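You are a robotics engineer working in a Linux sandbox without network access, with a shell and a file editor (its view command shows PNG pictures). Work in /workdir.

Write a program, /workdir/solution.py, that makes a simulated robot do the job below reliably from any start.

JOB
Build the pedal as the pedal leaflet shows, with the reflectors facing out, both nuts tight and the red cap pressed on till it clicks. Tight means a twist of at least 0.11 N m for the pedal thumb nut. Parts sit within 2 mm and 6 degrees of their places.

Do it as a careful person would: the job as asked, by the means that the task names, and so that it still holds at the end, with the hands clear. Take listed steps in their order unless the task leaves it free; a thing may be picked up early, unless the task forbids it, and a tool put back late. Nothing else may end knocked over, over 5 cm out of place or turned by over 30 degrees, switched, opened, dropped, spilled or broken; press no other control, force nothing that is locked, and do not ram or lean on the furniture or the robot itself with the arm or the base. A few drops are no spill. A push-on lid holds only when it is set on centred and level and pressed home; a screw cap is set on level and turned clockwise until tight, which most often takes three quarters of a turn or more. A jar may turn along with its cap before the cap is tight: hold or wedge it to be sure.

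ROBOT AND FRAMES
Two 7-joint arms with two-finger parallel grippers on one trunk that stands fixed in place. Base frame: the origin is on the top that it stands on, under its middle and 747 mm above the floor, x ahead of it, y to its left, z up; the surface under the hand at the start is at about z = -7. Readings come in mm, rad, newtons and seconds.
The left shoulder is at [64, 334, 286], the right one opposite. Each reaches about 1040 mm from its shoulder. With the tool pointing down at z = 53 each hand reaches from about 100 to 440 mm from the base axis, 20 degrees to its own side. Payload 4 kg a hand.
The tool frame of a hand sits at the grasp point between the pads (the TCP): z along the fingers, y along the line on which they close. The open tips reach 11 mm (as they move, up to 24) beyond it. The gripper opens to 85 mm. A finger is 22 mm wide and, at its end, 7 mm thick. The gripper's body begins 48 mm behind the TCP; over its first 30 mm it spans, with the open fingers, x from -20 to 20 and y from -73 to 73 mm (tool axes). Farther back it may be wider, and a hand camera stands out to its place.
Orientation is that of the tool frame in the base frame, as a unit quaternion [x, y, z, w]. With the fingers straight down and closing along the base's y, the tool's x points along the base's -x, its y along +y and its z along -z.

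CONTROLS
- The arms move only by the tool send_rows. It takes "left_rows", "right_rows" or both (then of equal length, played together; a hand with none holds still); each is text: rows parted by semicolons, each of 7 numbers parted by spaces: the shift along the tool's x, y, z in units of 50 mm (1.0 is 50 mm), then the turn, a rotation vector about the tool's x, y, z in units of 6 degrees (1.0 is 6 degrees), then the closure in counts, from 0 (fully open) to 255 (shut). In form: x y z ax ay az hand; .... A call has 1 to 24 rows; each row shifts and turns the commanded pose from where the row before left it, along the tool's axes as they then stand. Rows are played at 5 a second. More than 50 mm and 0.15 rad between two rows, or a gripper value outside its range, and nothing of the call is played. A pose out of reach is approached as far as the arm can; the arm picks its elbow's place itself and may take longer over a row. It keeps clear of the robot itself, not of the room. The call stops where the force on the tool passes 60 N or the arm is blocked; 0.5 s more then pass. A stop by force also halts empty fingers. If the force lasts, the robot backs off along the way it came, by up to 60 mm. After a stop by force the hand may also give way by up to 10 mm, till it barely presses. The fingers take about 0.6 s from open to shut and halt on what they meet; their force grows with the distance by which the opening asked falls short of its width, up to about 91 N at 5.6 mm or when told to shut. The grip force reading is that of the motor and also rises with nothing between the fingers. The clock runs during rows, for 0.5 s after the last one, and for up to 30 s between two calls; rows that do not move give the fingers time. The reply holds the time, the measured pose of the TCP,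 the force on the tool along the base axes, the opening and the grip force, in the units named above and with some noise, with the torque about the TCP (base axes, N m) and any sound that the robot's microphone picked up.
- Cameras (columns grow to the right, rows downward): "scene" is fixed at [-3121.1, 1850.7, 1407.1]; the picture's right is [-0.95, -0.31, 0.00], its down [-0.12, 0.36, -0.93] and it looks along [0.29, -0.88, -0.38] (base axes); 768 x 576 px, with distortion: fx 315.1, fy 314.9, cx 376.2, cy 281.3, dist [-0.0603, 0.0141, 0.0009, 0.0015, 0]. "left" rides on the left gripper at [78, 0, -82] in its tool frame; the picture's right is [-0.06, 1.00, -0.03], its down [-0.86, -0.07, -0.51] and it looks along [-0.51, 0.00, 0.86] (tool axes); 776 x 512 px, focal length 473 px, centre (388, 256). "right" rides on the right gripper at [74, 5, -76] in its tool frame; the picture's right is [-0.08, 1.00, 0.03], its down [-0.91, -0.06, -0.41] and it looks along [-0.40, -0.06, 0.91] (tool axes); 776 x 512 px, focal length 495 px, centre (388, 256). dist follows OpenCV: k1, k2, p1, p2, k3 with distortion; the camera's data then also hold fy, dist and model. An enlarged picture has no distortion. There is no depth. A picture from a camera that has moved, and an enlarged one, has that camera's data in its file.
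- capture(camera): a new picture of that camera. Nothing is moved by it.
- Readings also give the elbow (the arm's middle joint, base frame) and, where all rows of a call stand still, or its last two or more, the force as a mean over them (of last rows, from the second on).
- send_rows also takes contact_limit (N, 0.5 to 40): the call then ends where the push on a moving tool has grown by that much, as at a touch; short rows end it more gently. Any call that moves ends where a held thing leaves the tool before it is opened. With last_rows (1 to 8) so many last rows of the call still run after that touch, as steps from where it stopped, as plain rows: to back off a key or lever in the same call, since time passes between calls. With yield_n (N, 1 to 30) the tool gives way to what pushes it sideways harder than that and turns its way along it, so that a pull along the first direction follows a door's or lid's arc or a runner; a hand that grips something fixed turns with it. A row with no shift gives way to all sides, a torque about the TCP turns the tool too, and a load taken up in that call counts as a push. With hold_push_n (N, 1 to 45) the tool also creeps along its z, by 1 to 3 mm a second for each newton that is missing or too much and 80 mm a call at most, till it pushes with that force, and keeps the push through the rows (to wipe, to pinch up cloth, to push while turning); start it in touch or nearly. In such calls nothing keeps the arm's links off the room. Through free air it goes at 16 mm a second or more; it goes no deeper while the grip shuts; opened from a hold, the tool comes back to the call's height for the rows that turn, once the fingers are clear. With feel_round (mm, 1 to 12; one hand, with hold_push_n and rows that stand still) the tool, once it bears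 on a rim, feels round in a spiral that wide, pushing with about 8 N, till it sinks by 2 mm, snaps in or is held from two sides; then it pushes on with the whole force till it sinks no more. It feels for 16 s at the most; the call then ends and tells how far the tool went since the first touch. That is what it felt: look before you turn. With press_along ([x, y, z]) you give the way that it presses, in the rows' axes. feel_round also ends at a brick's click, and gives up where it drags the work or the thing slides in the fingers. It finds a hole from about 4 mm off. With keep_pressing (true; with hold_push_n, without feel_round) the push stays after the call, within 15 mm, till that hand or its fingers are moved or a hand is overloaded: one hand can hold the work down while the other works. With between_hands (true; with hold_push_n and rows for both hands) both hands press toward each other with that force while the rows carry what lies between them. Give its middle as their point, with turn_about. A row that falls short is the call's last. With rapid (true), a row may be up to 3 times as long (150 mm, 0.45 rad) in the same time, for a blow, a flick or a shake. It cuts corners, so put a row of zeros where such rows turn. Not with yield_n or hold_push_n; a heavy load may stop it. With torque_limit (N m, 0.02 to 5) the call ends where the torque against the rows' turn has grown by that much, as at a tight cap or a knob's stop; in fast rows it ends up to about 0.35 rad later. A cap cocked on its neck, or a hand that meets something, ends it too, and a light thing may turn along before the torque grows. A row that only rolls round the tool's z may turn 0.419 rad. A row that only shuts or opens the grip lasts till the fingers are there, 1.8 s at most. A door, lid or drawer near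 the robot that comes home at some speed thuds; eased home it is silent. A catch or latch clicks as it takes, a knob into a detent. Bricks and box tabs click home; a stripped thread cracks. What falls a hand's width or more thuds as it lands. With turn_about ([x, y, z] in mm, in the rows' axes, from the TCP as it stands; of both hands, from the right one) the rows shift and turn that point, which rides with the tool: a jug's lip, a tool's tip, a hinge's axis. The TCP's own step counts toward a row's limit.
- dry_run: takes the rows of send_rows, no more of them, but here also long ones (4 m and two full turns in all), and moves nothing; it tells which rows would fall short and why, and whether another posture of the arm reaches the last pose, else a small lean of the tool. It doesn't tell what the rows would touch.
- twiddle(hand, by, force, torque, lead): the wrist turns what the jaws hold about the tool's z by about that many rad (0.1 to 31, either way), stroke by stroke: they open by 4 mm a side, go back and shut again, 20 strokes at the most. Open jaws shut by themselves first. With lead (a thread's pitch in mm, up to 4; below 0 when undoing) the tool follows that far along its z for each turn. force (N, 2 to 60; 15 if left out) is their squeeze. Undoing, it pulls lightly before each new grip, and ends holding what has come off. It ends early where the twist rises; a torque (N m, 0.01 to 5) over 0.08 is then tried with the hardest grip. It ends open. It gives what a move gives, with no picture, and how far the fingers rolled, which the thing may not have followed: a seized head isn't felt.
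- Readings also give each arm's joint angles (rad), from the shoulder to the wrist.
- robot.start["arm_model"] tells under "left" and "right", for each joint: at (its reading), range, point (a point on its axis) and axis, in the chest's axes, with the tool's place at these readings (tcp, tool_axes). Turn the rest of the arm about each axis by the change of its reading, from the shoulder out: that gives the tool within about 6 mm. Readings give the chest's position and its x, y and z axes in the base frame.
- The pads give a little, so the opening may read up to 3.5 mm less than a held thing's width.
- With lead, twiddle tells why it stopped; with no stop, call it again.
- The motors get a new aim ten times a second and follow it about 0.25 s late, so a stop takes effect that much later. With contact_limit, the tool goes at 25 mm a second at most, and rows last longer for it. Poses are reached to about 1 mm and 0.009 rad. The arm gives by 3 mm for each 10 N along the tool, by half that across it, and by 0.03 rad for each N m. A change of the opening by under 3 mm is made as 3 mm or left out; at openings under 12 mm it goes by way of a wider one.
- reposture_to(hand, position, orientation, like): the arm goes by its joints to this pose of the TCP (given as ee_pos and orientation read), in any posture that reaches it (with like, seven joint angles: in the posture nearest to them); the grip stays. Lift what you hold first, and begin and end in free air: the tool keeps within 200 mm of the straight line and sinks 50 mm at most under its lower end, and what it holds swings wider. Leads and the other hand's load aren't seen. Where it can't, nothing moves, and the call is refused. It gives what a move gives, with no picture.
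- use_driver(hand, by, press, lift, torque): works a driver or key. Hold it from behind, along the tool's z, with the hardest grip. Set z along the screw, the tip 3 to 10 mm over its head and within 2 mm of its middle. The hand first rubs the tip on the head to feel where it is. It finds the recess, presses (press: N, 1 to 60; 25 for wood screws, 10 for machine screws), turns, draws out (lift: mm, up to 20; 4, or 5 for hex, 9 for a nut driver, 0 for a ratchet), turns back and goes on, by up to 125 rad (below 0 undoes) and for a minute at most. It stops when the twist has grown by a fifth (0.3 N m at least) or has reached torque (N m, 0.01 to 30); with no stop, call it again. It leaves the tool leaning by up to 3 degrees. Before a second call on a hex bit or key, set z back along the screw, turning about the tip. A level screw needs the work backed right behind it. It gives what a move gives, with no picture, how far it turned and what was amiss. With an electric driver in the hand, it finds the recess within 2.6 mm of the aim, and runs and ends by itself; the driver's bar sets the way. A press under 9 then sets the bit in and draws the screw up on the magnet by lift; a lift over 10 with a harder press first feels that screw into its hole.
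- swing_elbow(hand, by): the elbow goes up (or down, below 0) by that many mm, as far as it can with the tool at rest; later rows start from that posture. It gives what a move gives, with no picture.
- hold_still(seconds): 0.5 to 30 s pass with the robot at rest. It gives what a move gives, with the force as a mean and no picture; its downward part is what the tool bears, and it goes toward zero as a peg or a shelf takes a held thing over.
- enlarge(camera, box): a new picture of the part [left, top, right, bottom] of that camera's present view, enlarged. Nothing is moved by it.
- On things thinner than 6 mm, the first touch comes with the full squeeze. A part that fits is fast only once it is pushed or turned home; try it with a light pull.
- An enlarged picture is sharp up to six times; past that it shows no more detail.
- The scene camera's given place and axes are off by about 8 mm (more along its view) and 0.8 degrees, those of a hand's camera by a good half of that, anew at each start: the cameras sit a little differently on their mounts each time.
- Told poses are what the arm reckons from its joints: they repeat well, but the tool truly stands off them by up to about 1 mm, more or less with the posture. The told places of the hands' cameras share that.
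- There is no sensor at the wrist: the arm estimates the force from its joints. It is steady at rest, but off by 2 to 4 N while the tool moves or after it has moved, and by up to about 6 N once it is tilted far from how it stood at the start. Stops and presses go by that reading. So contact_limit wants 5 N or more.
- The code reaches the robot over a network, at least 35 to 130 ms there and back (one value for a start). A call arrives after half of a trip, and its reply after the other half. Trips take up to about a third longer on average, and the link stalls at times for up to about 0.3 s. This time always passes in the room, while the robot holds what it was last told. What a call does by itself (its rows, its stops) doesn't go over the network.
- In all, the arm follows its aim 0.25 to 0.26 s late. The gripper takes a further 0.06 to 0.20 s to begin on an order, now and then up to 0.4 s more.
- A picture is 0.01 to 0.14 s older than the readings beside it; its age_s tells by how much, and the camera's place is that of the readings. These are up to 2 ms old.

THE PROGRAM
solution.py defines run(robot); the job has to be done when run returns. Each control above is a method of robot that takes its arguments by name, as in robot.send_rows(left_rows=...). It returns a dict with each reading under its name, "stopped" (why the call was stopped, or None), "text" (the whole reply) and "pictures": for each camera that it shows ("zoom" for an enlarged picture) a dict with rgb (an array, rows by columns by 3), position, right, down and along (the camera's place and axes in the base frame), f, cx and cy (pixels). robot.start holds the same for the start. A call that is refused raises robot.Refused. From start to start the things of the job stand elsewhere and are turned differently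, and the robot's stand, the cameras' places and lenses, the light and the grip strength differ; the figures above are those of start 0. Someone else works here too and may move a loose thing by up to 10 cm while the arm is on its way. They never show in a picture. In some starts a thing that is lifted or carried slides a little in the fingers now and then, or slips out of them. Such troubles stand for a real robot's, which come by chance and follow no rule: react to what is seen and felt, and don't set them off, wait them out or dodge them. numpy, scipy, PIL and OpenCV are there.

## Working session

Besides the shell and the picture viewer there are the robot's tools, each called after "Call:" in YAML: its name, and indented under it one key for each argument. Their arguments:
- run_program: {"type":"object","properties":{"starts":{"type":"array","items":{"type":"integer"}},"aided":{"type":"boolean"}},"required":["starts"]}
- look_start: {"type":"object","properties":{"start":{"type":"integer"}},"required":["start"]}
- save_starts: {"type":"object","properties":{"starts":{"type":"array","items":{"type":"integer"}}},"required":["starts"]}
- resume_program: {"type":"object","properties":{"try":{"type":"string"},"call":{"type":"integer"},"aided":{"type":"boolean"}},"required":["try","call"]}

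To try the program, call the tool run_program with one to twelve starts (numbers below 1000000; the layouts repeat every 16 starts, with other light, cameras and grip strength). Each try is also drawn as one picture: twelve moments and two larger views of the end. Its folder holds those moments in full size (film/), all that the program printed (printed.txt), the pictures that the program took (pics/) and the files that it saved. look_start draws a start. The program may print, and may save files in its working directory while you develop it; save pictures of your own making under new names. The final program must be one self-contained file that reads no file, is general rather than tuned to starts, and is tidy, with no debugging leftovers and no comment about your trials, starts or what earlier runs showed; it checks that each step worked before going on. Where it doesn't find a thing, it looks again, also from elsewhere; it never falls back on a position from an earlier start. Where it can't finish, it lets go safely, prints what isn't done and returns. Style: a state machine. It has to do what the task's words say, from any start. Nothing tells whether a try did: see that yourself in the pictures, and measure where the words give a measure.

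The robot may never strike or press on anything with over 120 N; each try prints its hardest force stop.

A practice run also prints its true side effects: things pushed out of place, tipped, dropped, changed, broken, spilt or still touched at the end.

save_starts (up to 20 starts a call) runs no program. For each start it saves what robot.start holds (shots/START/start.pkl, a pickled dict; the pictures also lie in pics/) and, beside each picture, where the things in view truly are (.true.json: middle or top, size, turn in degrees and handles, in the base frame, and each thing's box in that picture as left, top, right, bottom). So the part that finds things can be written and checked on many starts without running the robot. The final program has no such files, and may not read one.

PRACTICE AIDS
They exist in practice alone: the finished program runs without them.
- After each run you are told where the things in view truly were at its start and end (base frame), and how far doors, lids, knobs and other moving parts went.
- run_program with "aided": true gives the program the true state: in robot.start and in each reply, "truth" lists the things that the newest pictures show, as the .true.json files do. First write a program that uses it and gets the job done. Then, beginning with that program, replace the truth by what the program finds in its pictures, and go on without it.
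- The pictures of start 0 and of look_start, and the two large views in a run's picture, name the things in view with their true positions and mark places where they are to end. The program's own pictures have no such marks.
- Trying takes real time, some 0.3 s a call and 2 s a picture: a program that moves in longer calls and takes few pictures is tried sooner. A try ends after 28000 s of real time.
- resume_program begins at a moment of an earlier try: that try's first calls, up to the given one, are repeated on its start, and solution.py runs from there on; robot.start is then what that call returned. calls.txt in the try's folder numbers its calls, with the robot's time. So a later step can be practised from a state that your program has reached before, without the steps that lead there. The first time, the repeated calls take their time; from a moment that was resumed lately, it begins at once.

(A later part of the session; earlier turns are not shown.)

View /workdir/v/a.png

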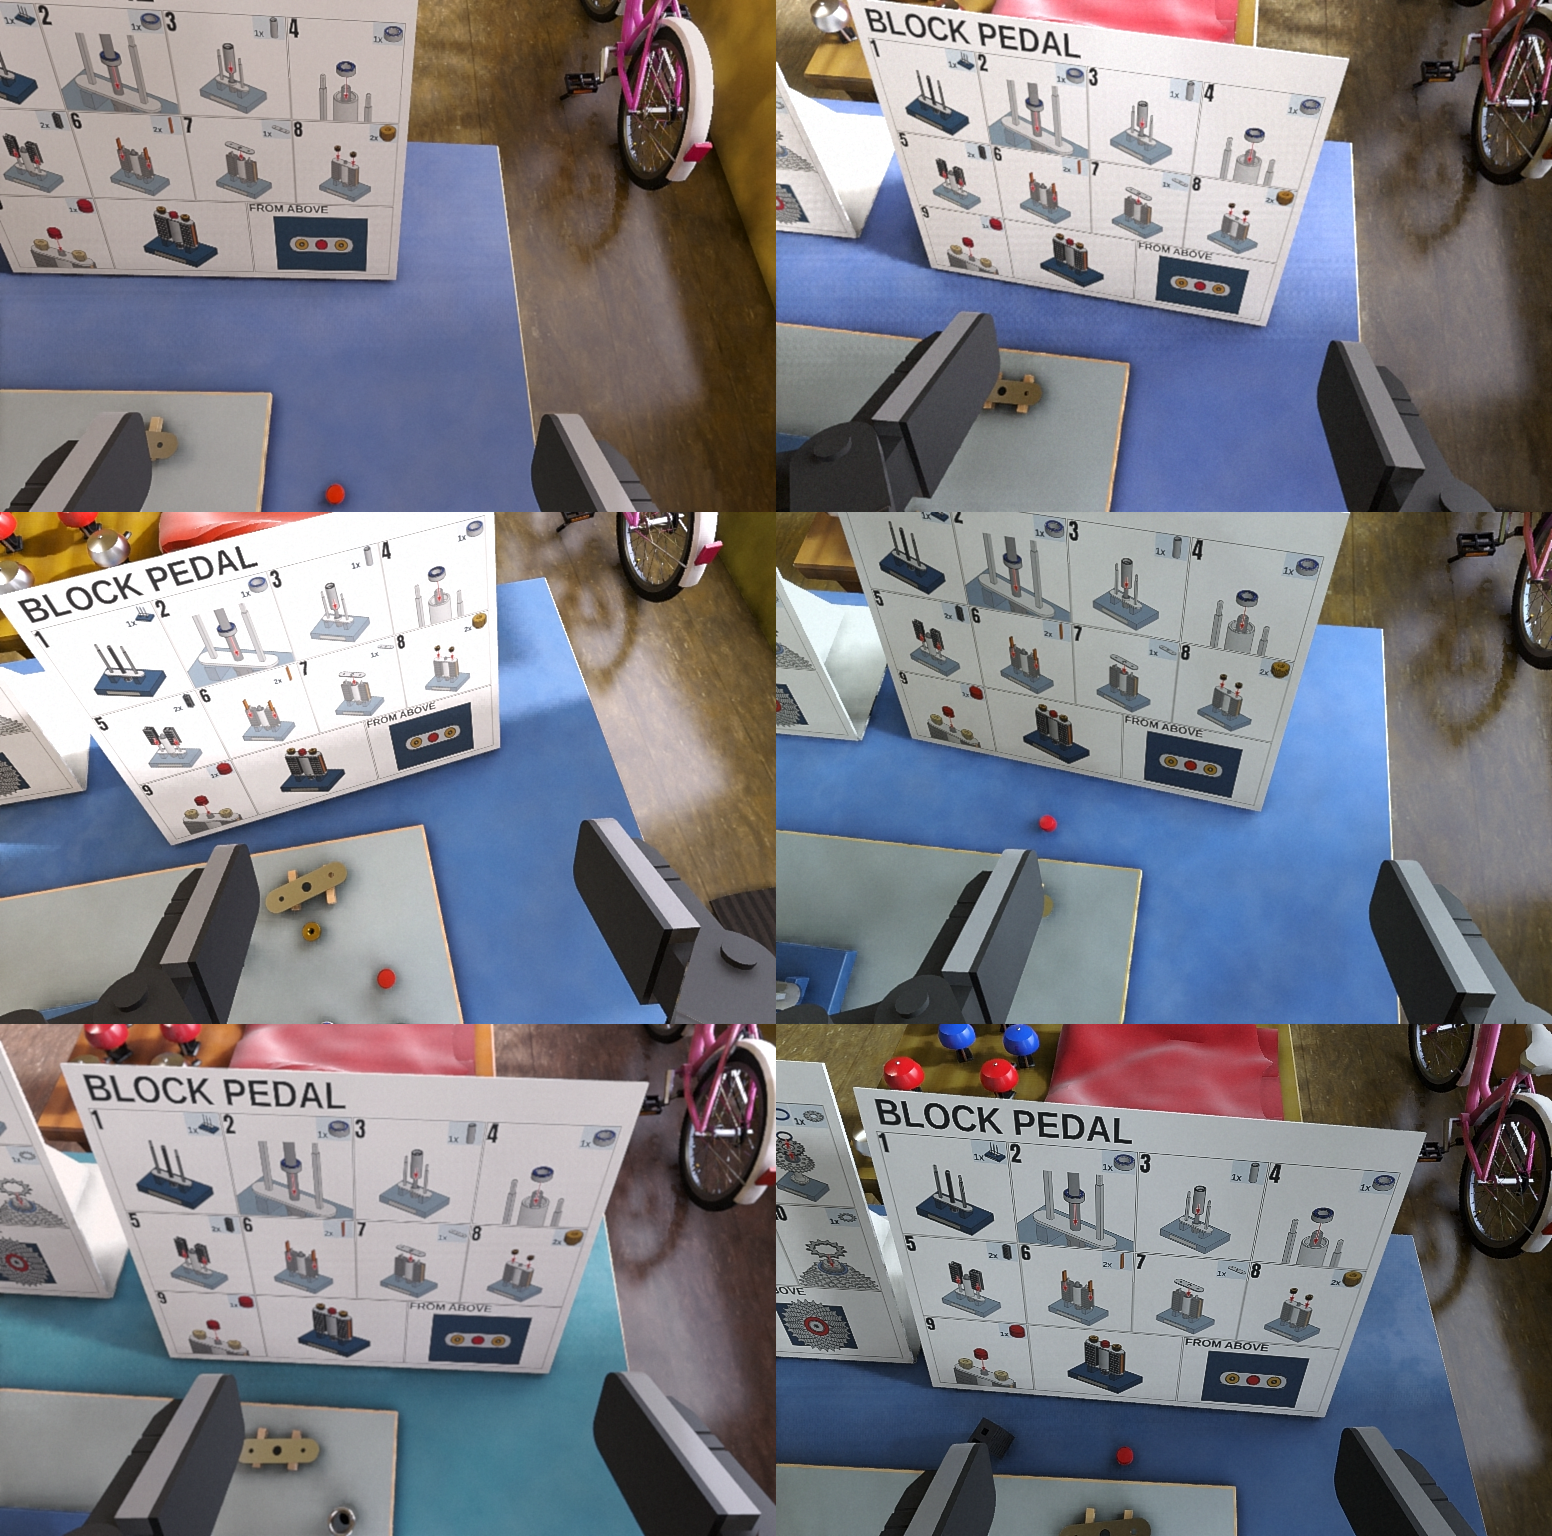

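```bash
cd /workdir && ls && wc -l src/*.py && cat mk.py && cat src/h_job.py
```

```text
C3.npy
CAL.pkl
dev.py
devjob.py
devtail.py
dv.py
e1.py
e2.py
e25.py
e26.py
e3.py
ed.py
exp1.py
exp2.py
exp3.py
leaf.py
lg.py
lib0.py
mk.py
mont.py
mv.py
old
pics
plot.py
poses3.pkl
rep.sh
runs
shots
solution.py
src
src_034
st1.py
st2.py
start0
stress.py
t1.py
t10.py
t11.py
t12.py
t13.py
t14.py
t15.py
t16.py
t2.py
t3.py
t4.py
t5.py
t6.py
t7.py
t8.py
t9.py
tr.py
v
   176 src/a_geom.py
   206 src/b_shapes.py
   240 src/c_fit.py
   233 src/d_hand.py
   175 src/e_find.py
   254 src/f_bench.py
   248 src/g_plan.py
   517 src/h_job.py
  2049 total
# mk.py [final] | mk.py RUN CALL [exp.py]
import sys,glob,pickle,base64,zlib
s=''.join(open(f).read() for f in sorted(glob.glob('src/*.py')))
a=sys.argv[1:]
if a!=['final']:
    s+=open('devtail.py').read()+open('devjob.py').read()
    if len(a)>=2:
        st=[x for x in pickle.load(open(f'runs/{a[0]}/states.pkl','rb')) if x[0]==int(a[1])][0]; print('resume in',st[2])
        s+='RESUME=%r\n'%base64.b64encode(zlib.compress(pickle.dumps(st[2:])))
    if len(a) in (1,3): s+=open(a[-1]).read()
compile(s,'solution.py','exec'); open('solution.py','w').write(s)


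# --------------------------------------------------------------------------- the job

# Where the tool stands to look over its half of the bench: x, y toward its own side, z and pitch.
OUTLOOKS = [(280, 470, 340, 22), (260, 400, 310, 5), (280, 280, 340, 22),
            (260, 210, 310, 5), (280, 90, 340, 22), (260, 20, 310, 5)]
SQUEEZE = 4.0
NUT_TIGHT, NUT_PITCH = 0.11, 0.8
SURE, PLAIN = 0.3, 0.45  # merits of a sighting that counts, and of one that needs no second look
PATIENCE = 60


class State(enum.Enum):
    SURVEY = "learn the cameras, the board, the jig and the loose parts"
    CHOOSE = "choose a part for the leaflet's next step"
    SEARCH = "look over the whole bench again"
    INSPECT = "look closely at a doubtful part from two sides"
    PICK = "take the part"
    SLIDE = "slide a hemmed-in part into the open"
    SET_DOWN = "stand the part on the board, to take it in another way"
    CARRY = "bring the part over its seat and measure both"
    INSERT = "feel the part into its seat and let go"
    CHECK = "see whether the part is home"
    PRESS = "press the part home with the finger tips"
    SQUARE = "set a tread block or the barrel straight"
    TIGHTEN = "screw a nut down"
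    RECOVER = "get clear after a mishap"
    WITHDRAW = "take the hands away"
    DONE = "stop"


class Job:
    """The state machine. Each state is a method of the same name that returns the next state."""

    def __init__(self, robot):
        self.robot = robot
        self.hands = [Hand(robot, "right"), Hand(robot, "left")]
        self.hand = self.hands[1]
        self.bench = None
        self.steps = list(LEAFLET)
        self.mistaken, self.sweeps = [], 0
        self.part = self.studied = self.grasp = self.held = None
        self.begin_step()

    def begin_step(self):
        self.visits = dict.fromkeys(State, 0)
        self.failed, self.surprises = [], 0
        self.placed = self.fastened = False

    @property
    def step(self):
        return self.steps[0]

    def run(self, state=State.SURVEY):
        while state is not State.DONE:
            self.visits[state] += 1
            if sum(self.visits.values()) > PATIENCE:
                state = State.WITHDRAW
            state = self.attempt(getattr(self, state.name.lower())) or State.RECOVER
        if self.steps:
            print("Not done:", ", ".join(step.title for step in self.steps))
        else:
            print("The pedal is built.")

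    def attempt(self, action):
        try:
            return action()
        except (Trouble, self.robot.Refused) as trouble:
            print(f"{action.__name__}: {trouble}")
            return None

    # ---- getting about

    def terrain(self):
        return Terrain(self.bench, self.bench.pedal() + self.bench.loose)

    def load(self):
        """Points of the held part in the tool frame."""
        return np.zeros((0, 3)) if self.held is None else self.bench.points(Part(self.step.kind, self.held))

    def lift(self):
        """Rise straight up; where the robot's own shoulder is in the way, draw back along the fingers."""
        hand = self.hand
        if self.bench is None:
            clear = raised(hand.aim, max(0, SAFE_HEIGHT - hand.aim[2, 3]))
        else:
            clear = self.terrain().aloft(hand.aim, self.load())
        if self.placed and self.held is not None:
            if hand.approach(clear, 5, 15):
                self.let_go()
                raise Trouble(f"the {self.step.title} won't come off the jig")
            self.placed = False
        elif clear[2, 3] > hand.aim[2, 3] + 2:
            hand.go(clear, step=15, slack=np.inf)
            if hand.miss(clear) > 30:
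                hand.go(hand.aim @ frame(-hand.miss(clear) * Z), step=15, slack=np.inf)

    def travel(self, goal, rise=0.0):
        """Bring the working hand over a pose that it can sink to, at least that high and clear of everything."""
        hand, terrain, load = self.hand, self.terrain(), self.load()
        for twisted in sorted({hand.is_twisted(), True}):
            if twisted:
                hand.go(*terrain.way(hand, hand.resting(np.clip(bearing_of(hand.wrist(hand.aim)), -55, 55)), load))
                hand.straighten()
            way = terrain.way(hand, raised(goal, rise), load)
            if hand.can_follow([*way, goal]):
                return hand.go(*way)
        hand.barred.append(goal)
        raise Trouble(f"the {hand.name} arm can't follow the planned way")

    def park(self):
        if self.bench is None:
            self.lift()
            self.hand.go(self.hand.parking)
        else:
            self.travel(self.hand.parking)
        if abs(self.hand.joints[2]) > 0.8:
            self.hand.straighten()

    def use(self, hand):
        """One hand works at a time; the other waits beside its shoulder."""
        if hand is not self.hand:
            self.park()
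        self.hand = hand

    def effort(self, hand, pose):
        """What it costs a hand to take up a pose."""
        return hand.strain(pose) + abs(hand.wound_heading(pose) - hand.wound_heading(hand.aim, hand.joints[6])) / 40

    def viewpoint(self, hand, place, headings=range(0, 360, 30)):
        """The easiest upright pose from which a hand's camera sees a place, at one of the headings if it can."""
        terrain, options = self.terrain(), []
        for heading, ahead, rise in itertools.product({*headings, *range(0, 360, 30)}, (0, 60, 120), (0, 60)):
            pose = raised(terrain.aloft(frame(place + 60 * Z, tool_rotation(heading)) @ frame(ahead * X)), rise)
            amiss = np.abs(wrap(np.array(headings) - heading)).min()
            cut_off = ramp(hand.pixels(pose, place)[1] / hand.picture_size[1], 0.9, 1.0)
            options.append((self.effort(hand, pose) + (ahead + rise) / 8 + amiss + 60 * cut_off, pose))
        options.sort(key=lambda option: option[0])
        return next((option for option in options if terrain.headroom(option[1], 85, roomy=True) > 0), (np.inf, None))

    def stand_over(self, place, headings=range(0, 360, 30)):
        cost, pose = self.viewpoint(self.hand, place, headings)
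        if not np.isfinite(cost):
            raise Trouble(f"the {self.hand.name} hand can't get to where it should look")
        self.travel(pose)

    def at_seat(self, x, z, gap):
        """A hand and its upright pose with the finger tips at a place on the jig, closing across the rods' line."""
        along = bearing_of(self.bench.jig[:3, 0])
        place = carry(self.bench.sized(self.bench.jig), [x, 0, z]) + tip_reach(gap) * Z
        options = [(hand, frame(place, tool_rotation(heading))) for hand in self.hands for heading in (along, along + 180)]
        hand, pose = min(options, key=lambda option: self.effort(*option) + 8 * (option[0] is not self.hand))
        self.use(hand)
        return hand, pose

    # ---- looking

    def sweep(self, hand):
        """Pictures of a hand's half of the bench; each round takes them from other places."""
        self.use(hand)
        self.lift()
        hand.open_to(85)
        heading, aside = [(0, 0), (25, -45), (-25, 45)][self.sweeps // 2 % 3]
        self.sweeps += 1
        views = []
        for x, y, z, pitch in OUTLOOKS:
            hand.go(frame([x, hand.side * y + aside, z], tool_rotation(heading, pitch)))
            views.append(hand.capture())
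        return views

    def look_round(self, place, points):
        """Two close views of some points, from sides that lie well apart."""
        self.hand.open_to(85)
        self.stand_over(place)
        first = self.hand.zoom(points)
        self.stand_over(place, heading_of(self.hand.aim) + np.arange(120, 241, 30))
        return [first, self.hand.zoom(points)]

    def look_at_jig(self):
        """A close view in which the jig is measured anew. If it has gone, it is looked for from higher up."""
        hand, bench = self.hand, self.bench
        carried = [] if self.held is None else [Part(self.step.kind, hand.pose @ self.held)]
        view = hand.zoom(np.concatenate([bench.points(part) for part in bench.pedal() + carried]))
        if bench.follow_jig(view, carried):
            return view
        views = []
        for aside in (-90, 90):
            self.travel(frame([260, bench.jig[1, 3] + aside, SAFE_HEIGHT], tool_rotation(0, 12)))
            views.append(hand.capture())
        bench.find_jig(views)
        raise Trouble("the jig was not where it had been")

    def sight_load(self, view):
        seen = self.bench.find_in_hand(view, self.step.kind, self.held)
        if not self.hand.grips(self.grasp.width):
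            raise Trouble(f"the {self.step.kind.name} has left the fingers")
        if seen.merit > 0.15:
            self.held = seen.pose

    def take_stock(self, views):
        self.bench.take_stock(views, [step.kind for step in self.steps], self.mistaken)

    def update(self, seen):
        """Replace the chosen part by a newer sighting of it."""
        self.bench.loose = [part for part in self.bench.loose if part is not self.part] + [seen]
        self.part = seen

    # ---- states

    def survey(self):
        self.bench, far, fingers = None, {}, {}
        for hand in self.hands:
            far[hand] = self.sweep(hand)
            fingers[hand] = far[hand][-1:]
            for gap in (50, 20):
                hand.open_to(gap)
                fingers[hand].append(hand.capture())
            hand.correction = fit_camera_to_fingers(fingers[hand])
        views = sum(far.values(), [])
        board, scale, quality = find_board(views)
        if quality < SURE:
            raise Trouble("the board is not to be seen")
        bench = Bench(board, scale, [np.zeros(2)] + [hand.shoulder[:2] for hand in self.hands])
        for hand in self.hands:
            hand.white = bench.board_colour(far[hand])
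        bench.map_table(views)
        bench.find_jig(views)
        self.bench, fits = bench, []
        for hand in self.hands[::-1]:
            self.use(hand)
            near = self.look_round(bench.jig[:3, 3] + ROD_TOP * Z, bench.points(Part(JIG, bench.jig)))
            hand.correction, *fitted = fit_camera_to_bench(fingers[hand], far[hand] + near, board, bench.jig, scale)
            fits.append(fitted)
        boards, jigs, scales = zip(*fits)
        bench.board, bench.jig, bench.scale = halfway(*boards), halfway(*jigs), np.mean(scales)
        self.take_stock(views)
        return State.CHOOSE

    def choose(self):
        if not self.steps:
            return State.WITHDRAW
        parts = [part for part in self.bench.loose if part.kind is self.step.kind]
        if not parts:
            return State.SEARCH
        if self.part not in parts:
            self.part = best_of(parts)
        return State.PICK if self.part.upright and self.part.merit > SURE and not self.failed else State.INSPECT

    def search(self):
        views = sum((self.sweep(hand) for hand in sorted(self.hands, key=lambda hand: hand is not self.hand)), [])
        self.bench.find_jig(views)
        self.take_stock(views)
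        return State.CHOOSE

    def inspect(self):
        bench, place = self.bench, self.bench.middle(self.part)
        self.use(min(self.hands, key=lambda hand: self.viewpoint(hand, place)[0] + 4 * (hand is not self.hand)))
        seen = bench.study(self.look_round(place, box_points(place - [45, 45, 10], place + [45, 45, 30], 90)), self.part)
        if seen.merit > SURE and not bench.crowds(seen, self.part):
            self.update(seen)
            self.studied = seen
            return State.PICK
        print(f"inspect: no {self.part.kind.name} is where one was thought to be")
        self.mistaken.append(self.part)
        return State.SEARCH

    def pick(self):
        bench, planned = self.bench, self.part
        grasp = self.grasp = plan_grasp(planned, bench.seat(self.step), bench, self.hands, self.failed)
        if grasp is None:
            planned.merit, self.part = SURE / 2, None
            raise Trouble(f"there is no room to take the {planned.kind.name}")
        hand, held = grasp.hand, inv(grasp.pose) @ planned.pose
        self.failed.append(grasp)
        self.use(hand)
        hand.counts = counts_of(grasp.opening)
        self.travel(grasp.pose)
        if grasp.pose[2, 2] > -0.98:
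            hand.go(raised(grasp.pose, 55), step=20)
        views = [hand.zoom(bench.points(planned))]
        seen = bench.confirm(views[0], planned)
        if seen.merit > (SURE if planned is self.studied else PLAIN):
            self.update(seen)
        if self.part is planned or np.linalg.norm(bench.points(seen) - bench.points(planned), axis=1).max() > 3:
            self.surprises += 1
            if self.surprises % 3:
                self.failed.pop()
            return State.PICK if self.part is seen and self.surprises % 3 else State.INSPECT
        hand.go(raised(seen.pose @ inv(held), 22 + planned.kind.size[2] / 4), step=20)
        views.append(hand.zoom(bench.points(seen)))
        seen = bench.refine(views, seen, 1, 0.5, 0, 1.5, bench.pedal())
        if bench.refine(views[1:], seen, 0.3, 0.3, 0, 0, bench.pedal()).merit < SURE / 2:
            raise Trouble(f"the {seen.kind.name} is no longer under the fingers")
        goal = seen.pose @ inv(held)
        if hand.approach(raised(goal, -1.5 * (grasp.purchase < 4)), 5, 8) and hand.miss(goal) > 3:
            raise Trouble(f"the fingers met something on their way to the {seen.kind.name}")
        offset = carry(inv(hand.pose), goal[:3, 3]) * [1, 0, 1]
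        hand.open_to(grasp.width - SQUEEZE)
        if not hand.grips(grasp.width):
            raise Trouble(f"the fingers closed to {hand.gap:.1f} mm, not on the {seen.kind.name}")
        self.held = frame(offset) @ held
        if grasp.errand is Errand.SLIDE:
            return State.SLIDE
        self.lift()
        if not hand.grips(grasp.width):
            self.held = None
            raise Trouble(f"the {seen.kind.name} slipped out as it was lifted")
        self.failed.pop()
        bench.loose.remove(self.part)
        return State.CARRY if grasp.errand is Errand.SEAT else State.SET_DOWN

    def let_go(self):
        self.hand.open_to(self.grasp.width + 8)
        self.held = None
        self.lift()

    def slide(self):
        hand = self.hand
        hand.play([raised(hand.aim, 2)])
        hand.approach(self.grasp.goal, 3, 10)
        hand.approach(raised(hand.aim, -2), 1, 5)
        self.update(Part(self.step.kind, hand.pose @ self.held, 1.0))
        self.let_go()
        if np.linalg.norm((hand.pose - self.grasp.goal)[:2, 3]) < 10:
            self.failed.pop()
        return State.INSPECT

    def set_down(self):
        hand, bench, kind = self.hand, self.bench, self.step.kind
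        self.sight_load(hand.zoom(carry(hand.pose, self.load())))
        spots = list(free_spots(bench, bench.pedal() + bench.loose))
        plan = setting_down(self.grasp, kind, self.held, bench.scale, self.terrain(), spots)
        if plan is None:
            raise Trouble(f"there is no place to stand the {kind.name}")
        goal = plan[1]
        self.travel(goal)
        if hand.approach(raised(goal, 4), 5, 8):
            hand.barred.append(goal)
            raise Trouble(f"something is in the way where the {kind.name} was to stand")
        hand.approach(raised(goal, -1), 1, 5)
        self.update(Part(kind, goal @ self.held, 1.0))
        self.let_go()
        return State.CHOOSE

    def carry(self):
        bench, grasp, step = self.bench, self.grasp, self.step
        plan = seating(grasp, step.kind, self.held, bench.seat(step), bench.scale, self.terrain())
        if plan:
            self.travel(plan[1])
            view = self.look_at_jig()
            self.sight_load(view)
            if step.kind is REFLECTOR:
                bench.follow_block(view, step.x, [Part(step.kind, view.tool @ self.held)])
            plan = seating(grasp, step.kind, self.held, bench.seat(step), bench.scale, self.terrain())
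        if not plan:
            return State.SET_DOWN
        grasp.goal = plan[1]
        return State.INSERT

    def insert(self):
        hand, step, home, scale = self.hand, self.step, self.grasp.goal, self.bench.scale
        entry = scale * (step.entry - step.z)
        last = max(scale * (step.rest - step.z), 1 - self.terrain().headroom(home, self.grasp.width, self.grasp.width + 8))
        hand.clicked, self.placed = False, True
        hand.go(raised(home, entry + 4), step=10)
        self.sink(home, max(entry - 6, last), leeway=2, pace=1, limit=7)
        self.sink(home, last, leeway=3.5, pace=4, limit=10)
        strayed = np.linalg.norm((hand.pose - home)[:2, 3]) > 3.5
        if strayed and not step.snug:
            raise Trouble(f"the {step.title} went down beside its seat")
        if step.kind is BARREL:
            self.push_over_bearing(raised(hand.pose, home[2, 3] - hand.pose[2, 3]) if strayed else home)
        self.let_go()
        if strayed:
            return State.CHECK
        return State.TIGHTEN if step.kind is NUT else State.PRESS if step.snug else State.CHECK

    def sink(self, home, level, leeway, pace, limit):
        """Lower the held part to a level over its seat. Where it sticks, push; where that fails, feel round."""
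        hand = self.hand
        for feeling in ({}, {"feel_round": 3}) * 3:
            above = hand.aim[2, 3] - home[2, 3]
            if above > level:
                hand.approach(raised(hand.aim, level - 1 - above), pace, limit)
            stuck_at = hand.pose[2, 3] - home[2, 3]
            if stuck_at < level + leeway:
                return
            hand.push_down(12 if feeling else 9, 1, **feeling)
            if feeling and hand.pose[2, 3] - home[2, 3] > max(stuck_at - 1.5, level + leeway):
                raise Trouble(f"the {self.step.title} stops {stuck_at:.1f} mm above its seat")

    def push_over_bearing(self, home):
        """Try places ever farther round the barrel's seat, till a firm push sends it down."""
        hand = self.hand
        for count in range(12):
            aim = frame(0.45 * np.sqrt(count) * spin(137.5 * count * Z) @ X) @ home
            hand.play([raised(hand.aim, 2), raised(aim, 9.5)])
            if hand.approach(raised(aim, -1), 2, 7):
                hand.push_down(25, 1.6)
            if hand.pose[2, 3] - home[2, 3] < 3.5:
                return

    def check(self):
        bench, step = self.bench, self.step
        bench.loose = [part for part in bench.loose if part is not self.part]
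        seat = bench.seat(step)
        top = carry(bench.sized(seat), step.kind.size * Z)
        self.hand.counts = counts_of(60)
        for aslant in (-1) ** self.visits[State.CHECK] * np.array([35, -35]):
            self.stand_over(top, bearing_of(seat[:3, 0]) + aslant + np.array([0] if step.x else [0, 180]))
            view = self.look_at_jig()
            seen = bench.find_on_jig(view, step)
            if seen.merit > SURE:
                break
        else:
            print(f"check: the {step.title} is not on the jig")
            self.placed = False
            return State.SEARCH
        off = inv(bench.seat(step)) @ seen.pose
        right_way = off[0, 0] > 0 and off[2, 2] > 0
        leeway = min(1.0 + 0.5 * self.visits[State.CHECK], 2.5)
        if right_way and off[2, 3] < leeway and (self.fastened or step.kind not in (NUT, CAP)):
            if step.kind is REFLECTOR and abs(bench.follow_block(view, step.x, [seen])) > 3.5:
                return State.SQUARE
            bench.fitted.append(Part(step.kind, inv(bench.jig) @ bench.seat(step)))
            print(f"The {self.steps.pop(0).title} is home.")
            self.begin_step()
            return State.CHOOSE
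        print(f"check: the {step.title} stands {off[2, 3]:.1f} mm high" + ", the wrong way round" * (not right_way))
        remedy = State.TIGHTEN if step.kind is NUT else State.PRESS
        if step.snug and step.kind is not CAP and self.visits[remedy] < 5 * self.visits[State.INSERT]:
            return State.SQUARE
        if right_way and self.visits[remedy] < 2 * self.visits[State.INSERT]:
            return remedy
        if right_way and off[2, 3] < 2.5:
            return remedy if self.visits[remedy] < 5 else State.WITHDRAW
        self.update(seen)
        return State.PICK

    def press(self):
        step = self.step
        hand, goal = self.at_seat(1.1 * step.x, step.z + step.kind.size[2] - 1, step.straddle)
        self.travel(goal, step.entry - step.z + 8)
        hand.open_to(step.straddle)
        if hand.approach(goal, 4, 7) or step.snug:
            hand.push_down(45 if step.snug or self.visits[State.PRESS] > 1 else 20, 3)
        self.fastened = hand.clicked
        self.lift()
        return State.CHECK

    def square(self):
        kind, x = (BLOCK, np.sign(self.step.x) * (ROD_X + 4)) if self.step.x else (BARREL, 0)
        width = self.bench.scale * kind.size[1]
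        hand, goal = self.at_seat(x, BODY_TOP - 12, width)
        hand.counts = counts_of(width + 12)
        self.travel(goal)
        if hand.approach(goal, 5, 8):
            raise Trouble(f"the fingers met something beside the {kind.name}")
        hand.open_to(width - SQUEEZE)
        if kind is BARREL:
            hand.play([frame(1.6 * np.sin(np.pi * t) * spin(900 * t * Z) @ X) @ goal for t in np.linspace(0, 1, 24)])
        hand.open_to(width + 12)
        self.lift()
        return State.PRESS if kind is BARREL else State.CHECK

    def tighten(self):
        """Ask for twice the twist that is needed; less in a later round, in case the jig turns along."""
        torque = NUT_TIGHT * (2.0 if self.visits[State.TIGHTEN] == 1 else 1.4)
        gap = self.bench.scale * NUT.size[0] + 8
        hand, grip = self.at_seat(self.step.x, SPINDLE_TOP + 0.5, gap)
        self.travel(grip)
        hand.open_to(gap)
        stops = 0
        for _ in range(8):
            if hand.approach(grip, 5, 8):
                raise Trouble("the fingers met something beside the nut")
            reply = hand.twiddle(by=1.5 if stops else 16, force=20, torque=torque, lead=NUT_PITCH)
            stops = stops + 1 if "torque asked" in (reply["stopped"] or "") else 0
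            if stops == 2:
                break
        self.fastened = stops == 2
        self.lift()
        return State.CHECK

    def recover(self):
        hand = self.hand
        hand.forget_aim()
        if self.held is not None and hand.grips(self.grasp.width):
            self.lift()
            if self.visits[State.RECOVER] % 3:
                return State.CARRY
            self.failed.append(self.grasp)
            return State.SET_DOWN
        lost, self.held = self.held is not None, None
        hand.open_to(hand.gap + 10)
        self.lift()
        if self.bench is None or not (self.bench.loose or self.bench.fitted):
            return State.SURVEY
        return State.CHECK if self.placed or lost else State.CHOOSE

    def withdraw(self):
        if self.held is not None:
            self.attempt(self.lift)
            self.attempt(self.set_down)
        if self.held is not None:
            self.attempt(self.lower_and_let_go)
        self.attempt(self.park)
        return State.DONE

    def lower_and_let_go(self):
        self.hand.approach(raised(self.hand.aim, self.bench.table_z - self.hand.aim[2, 3]), 5, 6)
        self.let_go()


def run(robot):
    Job(robot).run()
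```

```bash
cd /workdir && cat src/a_geom.py src/b_shapes.py
```

```text
import contextlib
import enum
import functools
import itertools

import cv2
import numpy as np
from scipy.spatial.transform import Rotation

# --------------------------------------------------------------------------- frames

X, Y, Z = np.eye(3)


def unit(v):
    return v / (np.linalg.norm(v, axis=-1, keepdims=True) + 1e-12)


def wrap(degrees, period=360.0):
    return (degrees + period / 2) % period - period / 2


def ramp(value, low, high):
    return np.clip((value - low) / (high - low), 0, 1)


def spin(degrees):
    """The rotation matrix of a rotation vector given in degrees."""
    return cv2.Rodrigues(np.radians(np.asarray(degrees, float)))[0]


def unspin(rotation):
    return Rotation.from_matrix(rotation).as_rotvec(degrees=True)


def frame(place=(0, 0, 0), rotation=None):
    pose = np.eye(4)
    pose[:3, 3] = place
    if rotation is not None:
        pose[:3, :3] = rotation
    return pose


def turn(degrees):
    return frame(rotation=spin(degrees))


def grow(scale):
    return np.diag([scale, scale, scale, 1.0])


def raised(pose, height):
    return frame(height * Z) @ pose


def carry(pose, points):
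    return np.asarray(points, float) @ pose[:3, :3].T + pose[:3, 3]


def bearing_of(vector):
    return np.degrees(np.arctan2(vector[1], vector[0]))


def angle_between(a, b):
    return np.degrees(np.arccos(np.clip(unit(a) @ unit(b), -1, 1)))


def swing_onto(start, goal):
    """The least rotation that lays one direction on another."""
    return spin(unit(np.cross(start, goal)) * angle_between(start, goal))


def halfway(a, b):
    return frame((a[:3, 3] + b[:3, 3]) / 2, a[:3, :3] @ spin(unspin(a[:3, :3].T @ b[:3, :3]) / 2))


inv = np.linalg.inv

# --------------------------------------------------------------------------- shapes


def circle(radius, x=0.0, y=0.0, sides=40):
    angles = np.arange(sides) * 2 * np.pi / sides
    return np.c_[x + radius * np.cos(angles), y + radius * np.sin(angles)]


def rectangle(x0, x1, y0, y1):
    return np.array([[x0, y0], [x1, y0], [x1, y1], [x0, y1]], float)


def stadium(length, width):
    angles = np.linspace(-np.pi / 2, np.pi / 2, 15)
    end = np.c_[(length - width) / 2 + width / 2 * np.cos(angles), width / 2 * np.sin(angles)]
    return np.r_[end, -end]


class Shape:
    """A rigid thing: points along its edges, and the convex solids that can hide them."""

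    def __init__(self, spacing):
        self.spacing = spacing
        self.points, self.tangents, self.side_a, self.side_b = (np.zeros((0, 3)) for _ in range(4))
        self.crease = np.zeros(0)
        self.solids, self.corners = [], []

    def edge(self, start, end, side_a, side_b, crease=1.0):
        """An edge between two faces; crease is its weight where it is not on the outline."""
        start, end = np.asarray(start, float), np.asarray(end, float)
        count = max(1, round(np.linalg.norm(end - start) / self.spacing))
        along = (np.arange(count)[:, None] + 0.5) / count
        self.points = np.r_[self.points, start + along * (end - start)]
        self.tangents = np.r_[self.tangents, [unit(end - start)] * count]
        self.side_a = np.r_[self.side_a, [side_a] * count]
        self.side_b = np.r_[self.side_b, [side_b] * count]
        self.crease = np.r_[self.crease, [crease] * count]
        return self

    def mark(self, outline, z, facing=1, weight=1.0):
        """A closed line on a level face: a hole's rim or a change of colour."""
        for a, b in zip(outline, np.roll(outline, -1, 0)):
            self.edge([*a, z], [*b, z], facing * Z, facing * Z, weight)
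        return self

    @staticmethod
    def walls(outline, z0, z1, top):
        low = np.c_[outline, np.full(len(outline), z0)]
        high = np.c_[outline if top is None else top, np.full(len(outline), z1)]
        return low, high, unit(np.cross(np.roll(low, -1, 0) - low, high - low))

    def wire(self, outline, z0, z1, top=None, creases=(1.0, 1.0, 1.0)):
        """The edges of a prism or frustum; creases weigh its foot, side and top edges."""
        low, high, normals = self.walls(outline, z0, z1, top)
        for i in range(len(low)):
            if creases[0] is not None:
                self.edge(low[i - 1], low[i], normals[i - 1], -Z, creases[0])
            if creases[2] is not None:
                self.edge(high[i - 1], high[i], normals[i - 1], Z, creases[2])
            sharp = normals[i - 1] @ normals[i] < 0.8
            self.edge(low[i], high[i], normals[i - 1], normals[i], creases[1] * sharp)
        return self

    def bulk(self, outline, z0, z1, top=None):
        low, high, normals = self.walls(outline, z0, z1, top)
        self.corners.append(np.r_[low, high])
        self.solids.append(np.r_[np.c_[normals, -np.sum(normals * low, 1)],
                                 [[0, 0, -1, z0], [0, 0, 1, -z1]]])
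        return self

    def solid(self, outline, z0, z1, top=None, creases=(1.0, 1.0, 1.0)):
        return self.wire(outline, z0, z1, top, creases).bulk(outline, z0, z1, top)

    def weights(self, eye):
        """How well each edge point should show from the eye, hiding aside."""
        rays = eye - self.points
        a = np.sum(rays * self.side_a, 1) > 0
        b = np.sum(rays * self.side_b, 1) > 0
        return np.where(a != b, 1.0, self.crease * (a & b))

    def hides(self, points, eye, margin):
        """Which of the points the solids, swollen by the margin, hide from the eye."""
        hidden = np.zeros(len(points), bool)
        for planes in self.solids:
            at_point = points @ planes[:, :3].T + planes[:, 3] - margin
            at_eye = planes[:, :3] @ eye + planes[:, 3] - margin
            change = at_point - at_eye
            crossing = at_point / np.where(np.abs(change) < 1e-9, 1e-9, change)
            enter = np.where(at_point > 0, np.where(at_eye > 0, 2, crossing), 0).max(1)
            leave = np.where((at_eye > 0) & (at_point <= 0), crossing, 1).min(1)
            hidden |= enter < leave
        return hidden

    def distance(self, points):
        """A lower bound of the points' distances from the solids; negative inside."""
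        return np.min([(points @ p[:, :3].T + p[:, 3]).max(1) for p in self.solids], 0)


# --------------------------------------------------------------------------- the kit
# Nominal sizes in mm; the kit's common scale is measured. A part's frame stands on its
# underside, on the axis of its hole. The jig's frame lies on the lower plate, x along the rods.

ROD_X, SLOT_X = 28.0, 11.3
ROD_TOP, SPINDLE_TOP, BODY_TOP, PLATE_TOP = 78.3, 75.6, 64.0, 67.0
JIG_RISE, FOOT_HEIGHT, BOARD_THICKNESS = 41.2, 19.6, 12.0
BOARD_OUTLINE = rectangle(-360, 360, -110, 110)
FOOT_OUTLINE = rectangle(-64.7, 64.7, -44.7, 44.7)


def bearing_shape():
    shape = Shape(1.5).solid(circle(9.5), 0.5, 6.0, creases=(0.2, 0, 0.2))
    for radius in (8.28, 6.46):
        shape.mark(circle(radius), 6.5, 1, 2.0).mark(circle(radius), 0, -1, 2.0)
    return shape


def barrel_shape():
    shape = Shape(2.5).solid(circle(12.45), 0.6, 63.4, creases=(0.7, 0, 0.7))
    for radius, weight in ((11.9, 0.3), (10.3, 0.6)):
        shape.mark(circle(radius), 64, 1, weight).mark(circle(radius), 0, -1, weight)
    return shape


def block_shape():
    half = np.array([(-11, -10), (15.2, -10), (15.2, -4.6), (13.45, -4.6), (13.45, -6.4), (9.15, -6.4)])
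    shape = Shape(1.5).wire(np.r_[half, half[::-1] * [1, -1]], 0, 64, creases=(0.4, 0.2, 0.4))
    shape.bulk(rectangle(-11, 9.15, -10, 10), 0, 64)
    for y0, y1, lip0, lip1 in ((-10, -6.4, -10, -4.6), (6.4, 10, 4.6, 10)):
        shape.bulk(rectangle(0, 15.2, y0, y1), 0, 64).bulk(rectangle(13.45, 15.2, lip0, lip1), 0, 64)
    hole = rectangle(-2.85, 2.85, -2.85, 2.85)
    return shape.mark(hole, 64).mark(hole, 0, -1)


def reflector_shape():
    return Shape(1.2).solid(rectangle(-1.75, 1.75, -5.95, 5.95), 0.1, 61.9, creases=(0.2, 0.1, 0.2))


def plate_shape():
    shape = Shape(2.0).solid(stadium(90, 24), 0, 3, creases=(0.5, 0, 0.5))
    for hole in (circle(5.25, sides=20), circle(2.8, -ROD_X, sides=16), circle(2.8, ROD_X, sides=16)):
        shape.mark(hole, 3).mark(hole, 0, -1)
    return shape


def nut_shape():
    shape = Shape(1.5).solid(circle(6.03), 0.35, 4.6, creases=(1, 0, None))
    shape.solid(circle(9.2), 4.6, 13.4, creases=(0.2, 0, 0))
    shape.mark(circle(8.68), 14, 1, 0.8).mark(circle(3.67, sides=24), 14)
    return shape.mark(circle(8.68), 4, -1, 0.8).mark(circle(5.65), 0, -1).mark(circle(3.15, sides=24), 0, -1)


def cap_shape():
    shape = Shape(1.5).solid(circle(8.87), 0.1, 10.7, creases=(0.4, 0, 0))
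    shape.solid(circle(8.87), 10.7, 13, circle(7.5), creases=(None, 0, 0.5))
    return shape.mark(circle(5.1, sides=24), 0, -1)


def jig_shape():
    shape = Shape(3.0).solid(stadium(90, 24), -3, 0, creases=(0, 0, 1))
    shape.solid(circle(4.87), 0, 73.8, creases=(0, 0, 0))
    shape.solid(circle(4.87, sides=24), 73.8, SPINDLE_TOP, circle(3.7, sides=24), creases=(None, 0, 0.5))
    for x in (-ROD_X, ROD_X):
        shape.solid(rectangle(x - 2.5, x + 2.5, -2.5, 2.5), 0, 63.6, creases=(0, 0.3, 0.3))
        shape.solid(circle(2.5, x, sides=20), 63.5, 76.6, creases=(None, 0, 0))
        shape.solid(circle(2.5, x, sides=12), 76.6, ROD_TOP, circle(1.5, x, sides=12), creases=(None, 0, 1))
    shape.spacing = 6.0
    return shape.solid(FOOT_OUTLINE, -JIG_RISE, FOOT_HEIGHT - JIG_RISE, creases=(0, 0, 0.4))


AMBER, RED, BLACK, BLUE, NAVY = range(5)


class Kind:
    """A sort of thing: its shape, the ways it can lie, and its colour with points that show it.

    A way to lie is a turn from upright, with the period of its look about the vertical (0: round).
    It is held at the height hold, with the finger tips bite beyond. A reversible thing is the same
    upside down."""

    def __init__(self, name, shape, ways, hold=0.0, bite=0.0, colour=None, core=(), reversible=True):
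        self.name, self.shape, self.hold, self.bite = name, shape, hold, bite
        self.colour, self.core, self.reversible = colour, np.reshape(core, (-1, 3)), reversible
        self.ways = [(turn(tip), period) for tip, period in ways]
        self.period = ways[0][1]
        self.low, self.high = shape.points.min(0), shape.points.max(0)
        self.size = self.high - self.low
        self.centre = (self.low + self.high) / 2
        self.middle = self.centre * Z
        self.tall = self.size[2] > 40


def layers_of(outline, heights):
    return [(x, y, z) for x, y in outline for z in heights]


UPRIGHT, OVER, ON_BACK, ON_FRONT, ON_SIDE, ON_COLLAR = 0 * X, 180 * X, -90 * Y, 90 * Y, 90 * X, 51 * X
EITHER_WAY_UP = [(UPRIGHT, 0), (OVER, 0), (ON_SIDE, 360)]
BEARING = Kind("bearing", bearing_shape(), [(UPRIGHT, 0), (ON_SIDE, 180)], hold=3.25, bite=3.0,
               colour=BLUE, core=layers_of(circle(7.4, sides=12), [6.5]))
BARREL = Kind("barrel", barrel_shape(), [(UPRIGHT, 0), (ON_SIDE, 180)], hold=54, bite=10,
              core=layers_of(circle(8, sides=4), [6, 24, 40, 58]))
BLOCK = Kind("tread block", block_shape(), [(UPRIGHT, 360), (ON_BACK, 180), (ON_FRONT, 180), (ON_SIDE, 360)],
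             hold=54, bite=10, colour=BLACK, core=layers_of(rectangle(-8, 12, -7.5, 7.5), [4, 22, 42, 60, 62]))
REFLECTOR = Kind("reflector", reflector_shape(), [(UPRIGHT, 180), (ON_BACK, 180), (ON_SIDE, 180)],
                 hold=54, bite=8, colour=AMBER, core=layers_of([(0, -4), (0, 4)], [4, 14, 24, 34, 43, 52, 59]))
PLATE = Kind("end plate", plate_shape(), [(UPRIGHT, 180)], hold=1.5, bite=3.5)
NUT = Kind("thumb nut", nut_shape(), [*EITHER_WAY_UP, (ON_COLLAR, 360)], hold=8.5, bite=5,
           colour=AMBER, core=layers_of(circle(6.3, sides=10), [10]), reversible=False)
CAP = Kind("red cap", cap_shape(), EITHER_WAY_UP, hold=6.5, bite=4.5,
           colour=RED, core=layers_of(circle(6.3, sides=10), [7]), reversible=False)
JIG = Kind("jig", jig_shape(), [(UPRIGHT, 180)], colour=BLUE, reversible=False,
           core=layers_of([(x, y) for x in (-55, -20, 20, 55) for y in (-34, 34)], [FOOT_HEIGHT - JIG_RISE]))
BOARD = Shape(14.0).solid(BOARD_OUTLINE, -BOARD_THICKNESS, 0, creases=(0, 0, 0))

# The wooden pegs, rests and holders that are fixed to the board: outline, height and what rests on top.
FIXTURES = ([(circle(8, x, -75), 8.0, BEARING) for x in (160, 230)]
            + [(rectangle(x - 4, x + 4, 40, 80), 12.0, PLATE) for x in (211, 249)]
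            + [(rectangle(x - 10, x + 10, 10.5, 39.5), 16.0, None) for x in (-280, -190)])


class Step:
    """One part to fit. x and z give its seat in the jig's frame. Its underside meets the jig at the
    height entry and slides freely down to rest. A snug part has to be pressed, by fingers straddle apart."""

    def __init__(self, title, kind, x, z, entry, straddle, rest=None, snug=False):
        self.title, self.kind, self.x, self.z, self.straddle = title, kind, x, z, straddle
        self.entry, self.rest, self.snug = entry, z if rest is None else rest, snug


LEAFLET = [
    Step("lower bearing", BEARING, 0, 0, SPINDLE_TOP, 13),
    Step("barrel", BARREL, 0, 0, SPINDLE_TOP, 15, rest=10.0, snug=True),
    Step("upper bearing", BEARING, 0, 57.4, SPINDLE_TOP, 13, snug=True),
    Step("first tread block", BLOCK, ROD_X, 0, ROD_TOP, 12),
    Step("second tread block", BLOCK, -ROD_X, 0, ROD_TOP, 12),
    Step("first reflector", REFLECTOR, ROD_X + SLOT_X, 0, BODY_TOP, 0),
    Step("second reflector", REFLECTOR, -ROD_X - SLOT_X, 0, BODY_TOP, 0),
    Step("end plate", PLATE, 0, BODY_TOP, ROD_TOP, 14),
    Step("first thumb nut", NUT, ROD_X, PLATE_TOP, ROD_TOP, 26, rest=71.5),
    Step("second thumb nut", NUT, -ROD_X, PLATE_TOP, ROD_TOP, 26, rest=71.5),
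    Step("red cap", CAP, 0, 67.7, SPINDLE_TOP, 0, rest=69.0, snug=True),
]

# --------------------------------------------------------------------------- the gripper


def tip_reach(gap):
    """How far the finger tips stand beyond the TCP; they swing on 57.5 mm links."""
    return -33.3 + np.sqrt(57.5 ** 2 - (gap / 2 - 5.5) ** 2)


def finger_boxes(gap):
    """One finger as boxes in the tool frame: half width in x, then the spans in y and z."""
    y, tip = gap / 2, tip_reach(gap)
    return [(11, y, y + 6.6, tip - 37, tip - 2), (8.5, y, y + 6.6, tip - 37, tip),
            (8, y + 6, y + 13.5, tip - 40, tip - 6), (19.5, y + 1, y + 15, tip - 58, tip - 37.5),
            (14, y + 1, y + 32, tip - 58, tip - 40), (20, 0.6 * y, 0.5 * y + 52, -55, tip - 54)]


@functools.lru_cache(maxsize=None)
def jaws_shape(gap):
    shape = Shape(5.0).bulk(rectangle(-20, 20, -70, 70), -95, -48)
    for half, y0, y1, z0, z1 in finger_boxes(gap):
        shape.bulk(rectangle(-half, half, y0, y1), z0, z1).bulk(rectangle(-half, half, -y1, -y0), z0, z1)
    return shape


def box_points(low, high, spacing):
    """Points all over the faces of a box."""
    axes = [np.linspace(a, b, 1 + int(np.ceil((b - a) / spacing))) for a, b in zip(low, high)]
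    points = np.stack(np.meshgrid(*axes), -1).reshape(-1, 3)
    return points[np.any((points == low) | (points == high), 1)]


@functools.lru_cache(maxsize=None)
def finger_points(gaps):
    """Points on both fingers at each of these openings."""
    one = np.concatenate([box_points((-half, y0, z0), (half, y1, z1), 4.0)
                          for gap in gaps for half, y0, y1, z0, z1 in finger_boxes(gap)[:3]])
    return np.r_[one, one * [1, -1, 1]]


@functools.lru_cache(maxsize=None)
def body_points(gap):
    """Points on the knuckles, the palm, the camera and the wrist."""
    knuckle = np.concatenate([box_points((-half, y0, z0), (half, y1, z1), 12.0)
                              for half, y0, y1, z0, z1 in finger_boxes(gap)[3:]])
    wrist = layers_of(circle(45, sides=20), np.arange(-78, -350, -15)) + layers_of(circle(32, sides=14), [-78])
    return np.r_[knuckle, knuckle * [1, -1, 1], box_points((-20, -40, -50), (20, 40, -48), 12.0),
                 box_points((50, -46, -115), (102, 46, -70), 14.0), wrist]


def strip_shape():
    """The light flank of a finger pad that faces the camera, from the middle of the pad's tip."""
    shape = Shape(1.0)
    for y in (-2.5, 2.5):
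        shape.edge([11, y, -36], [11, y, -11], X, X)
    shape.spacing = 0.25
    return shape.edge([11, -2, -36.7], [11, 2, -36.7], X, X).edge([10.3, -2, -1.7], [10.3, 2, -1.7], X, X)


STRIP = strip_shape()
```

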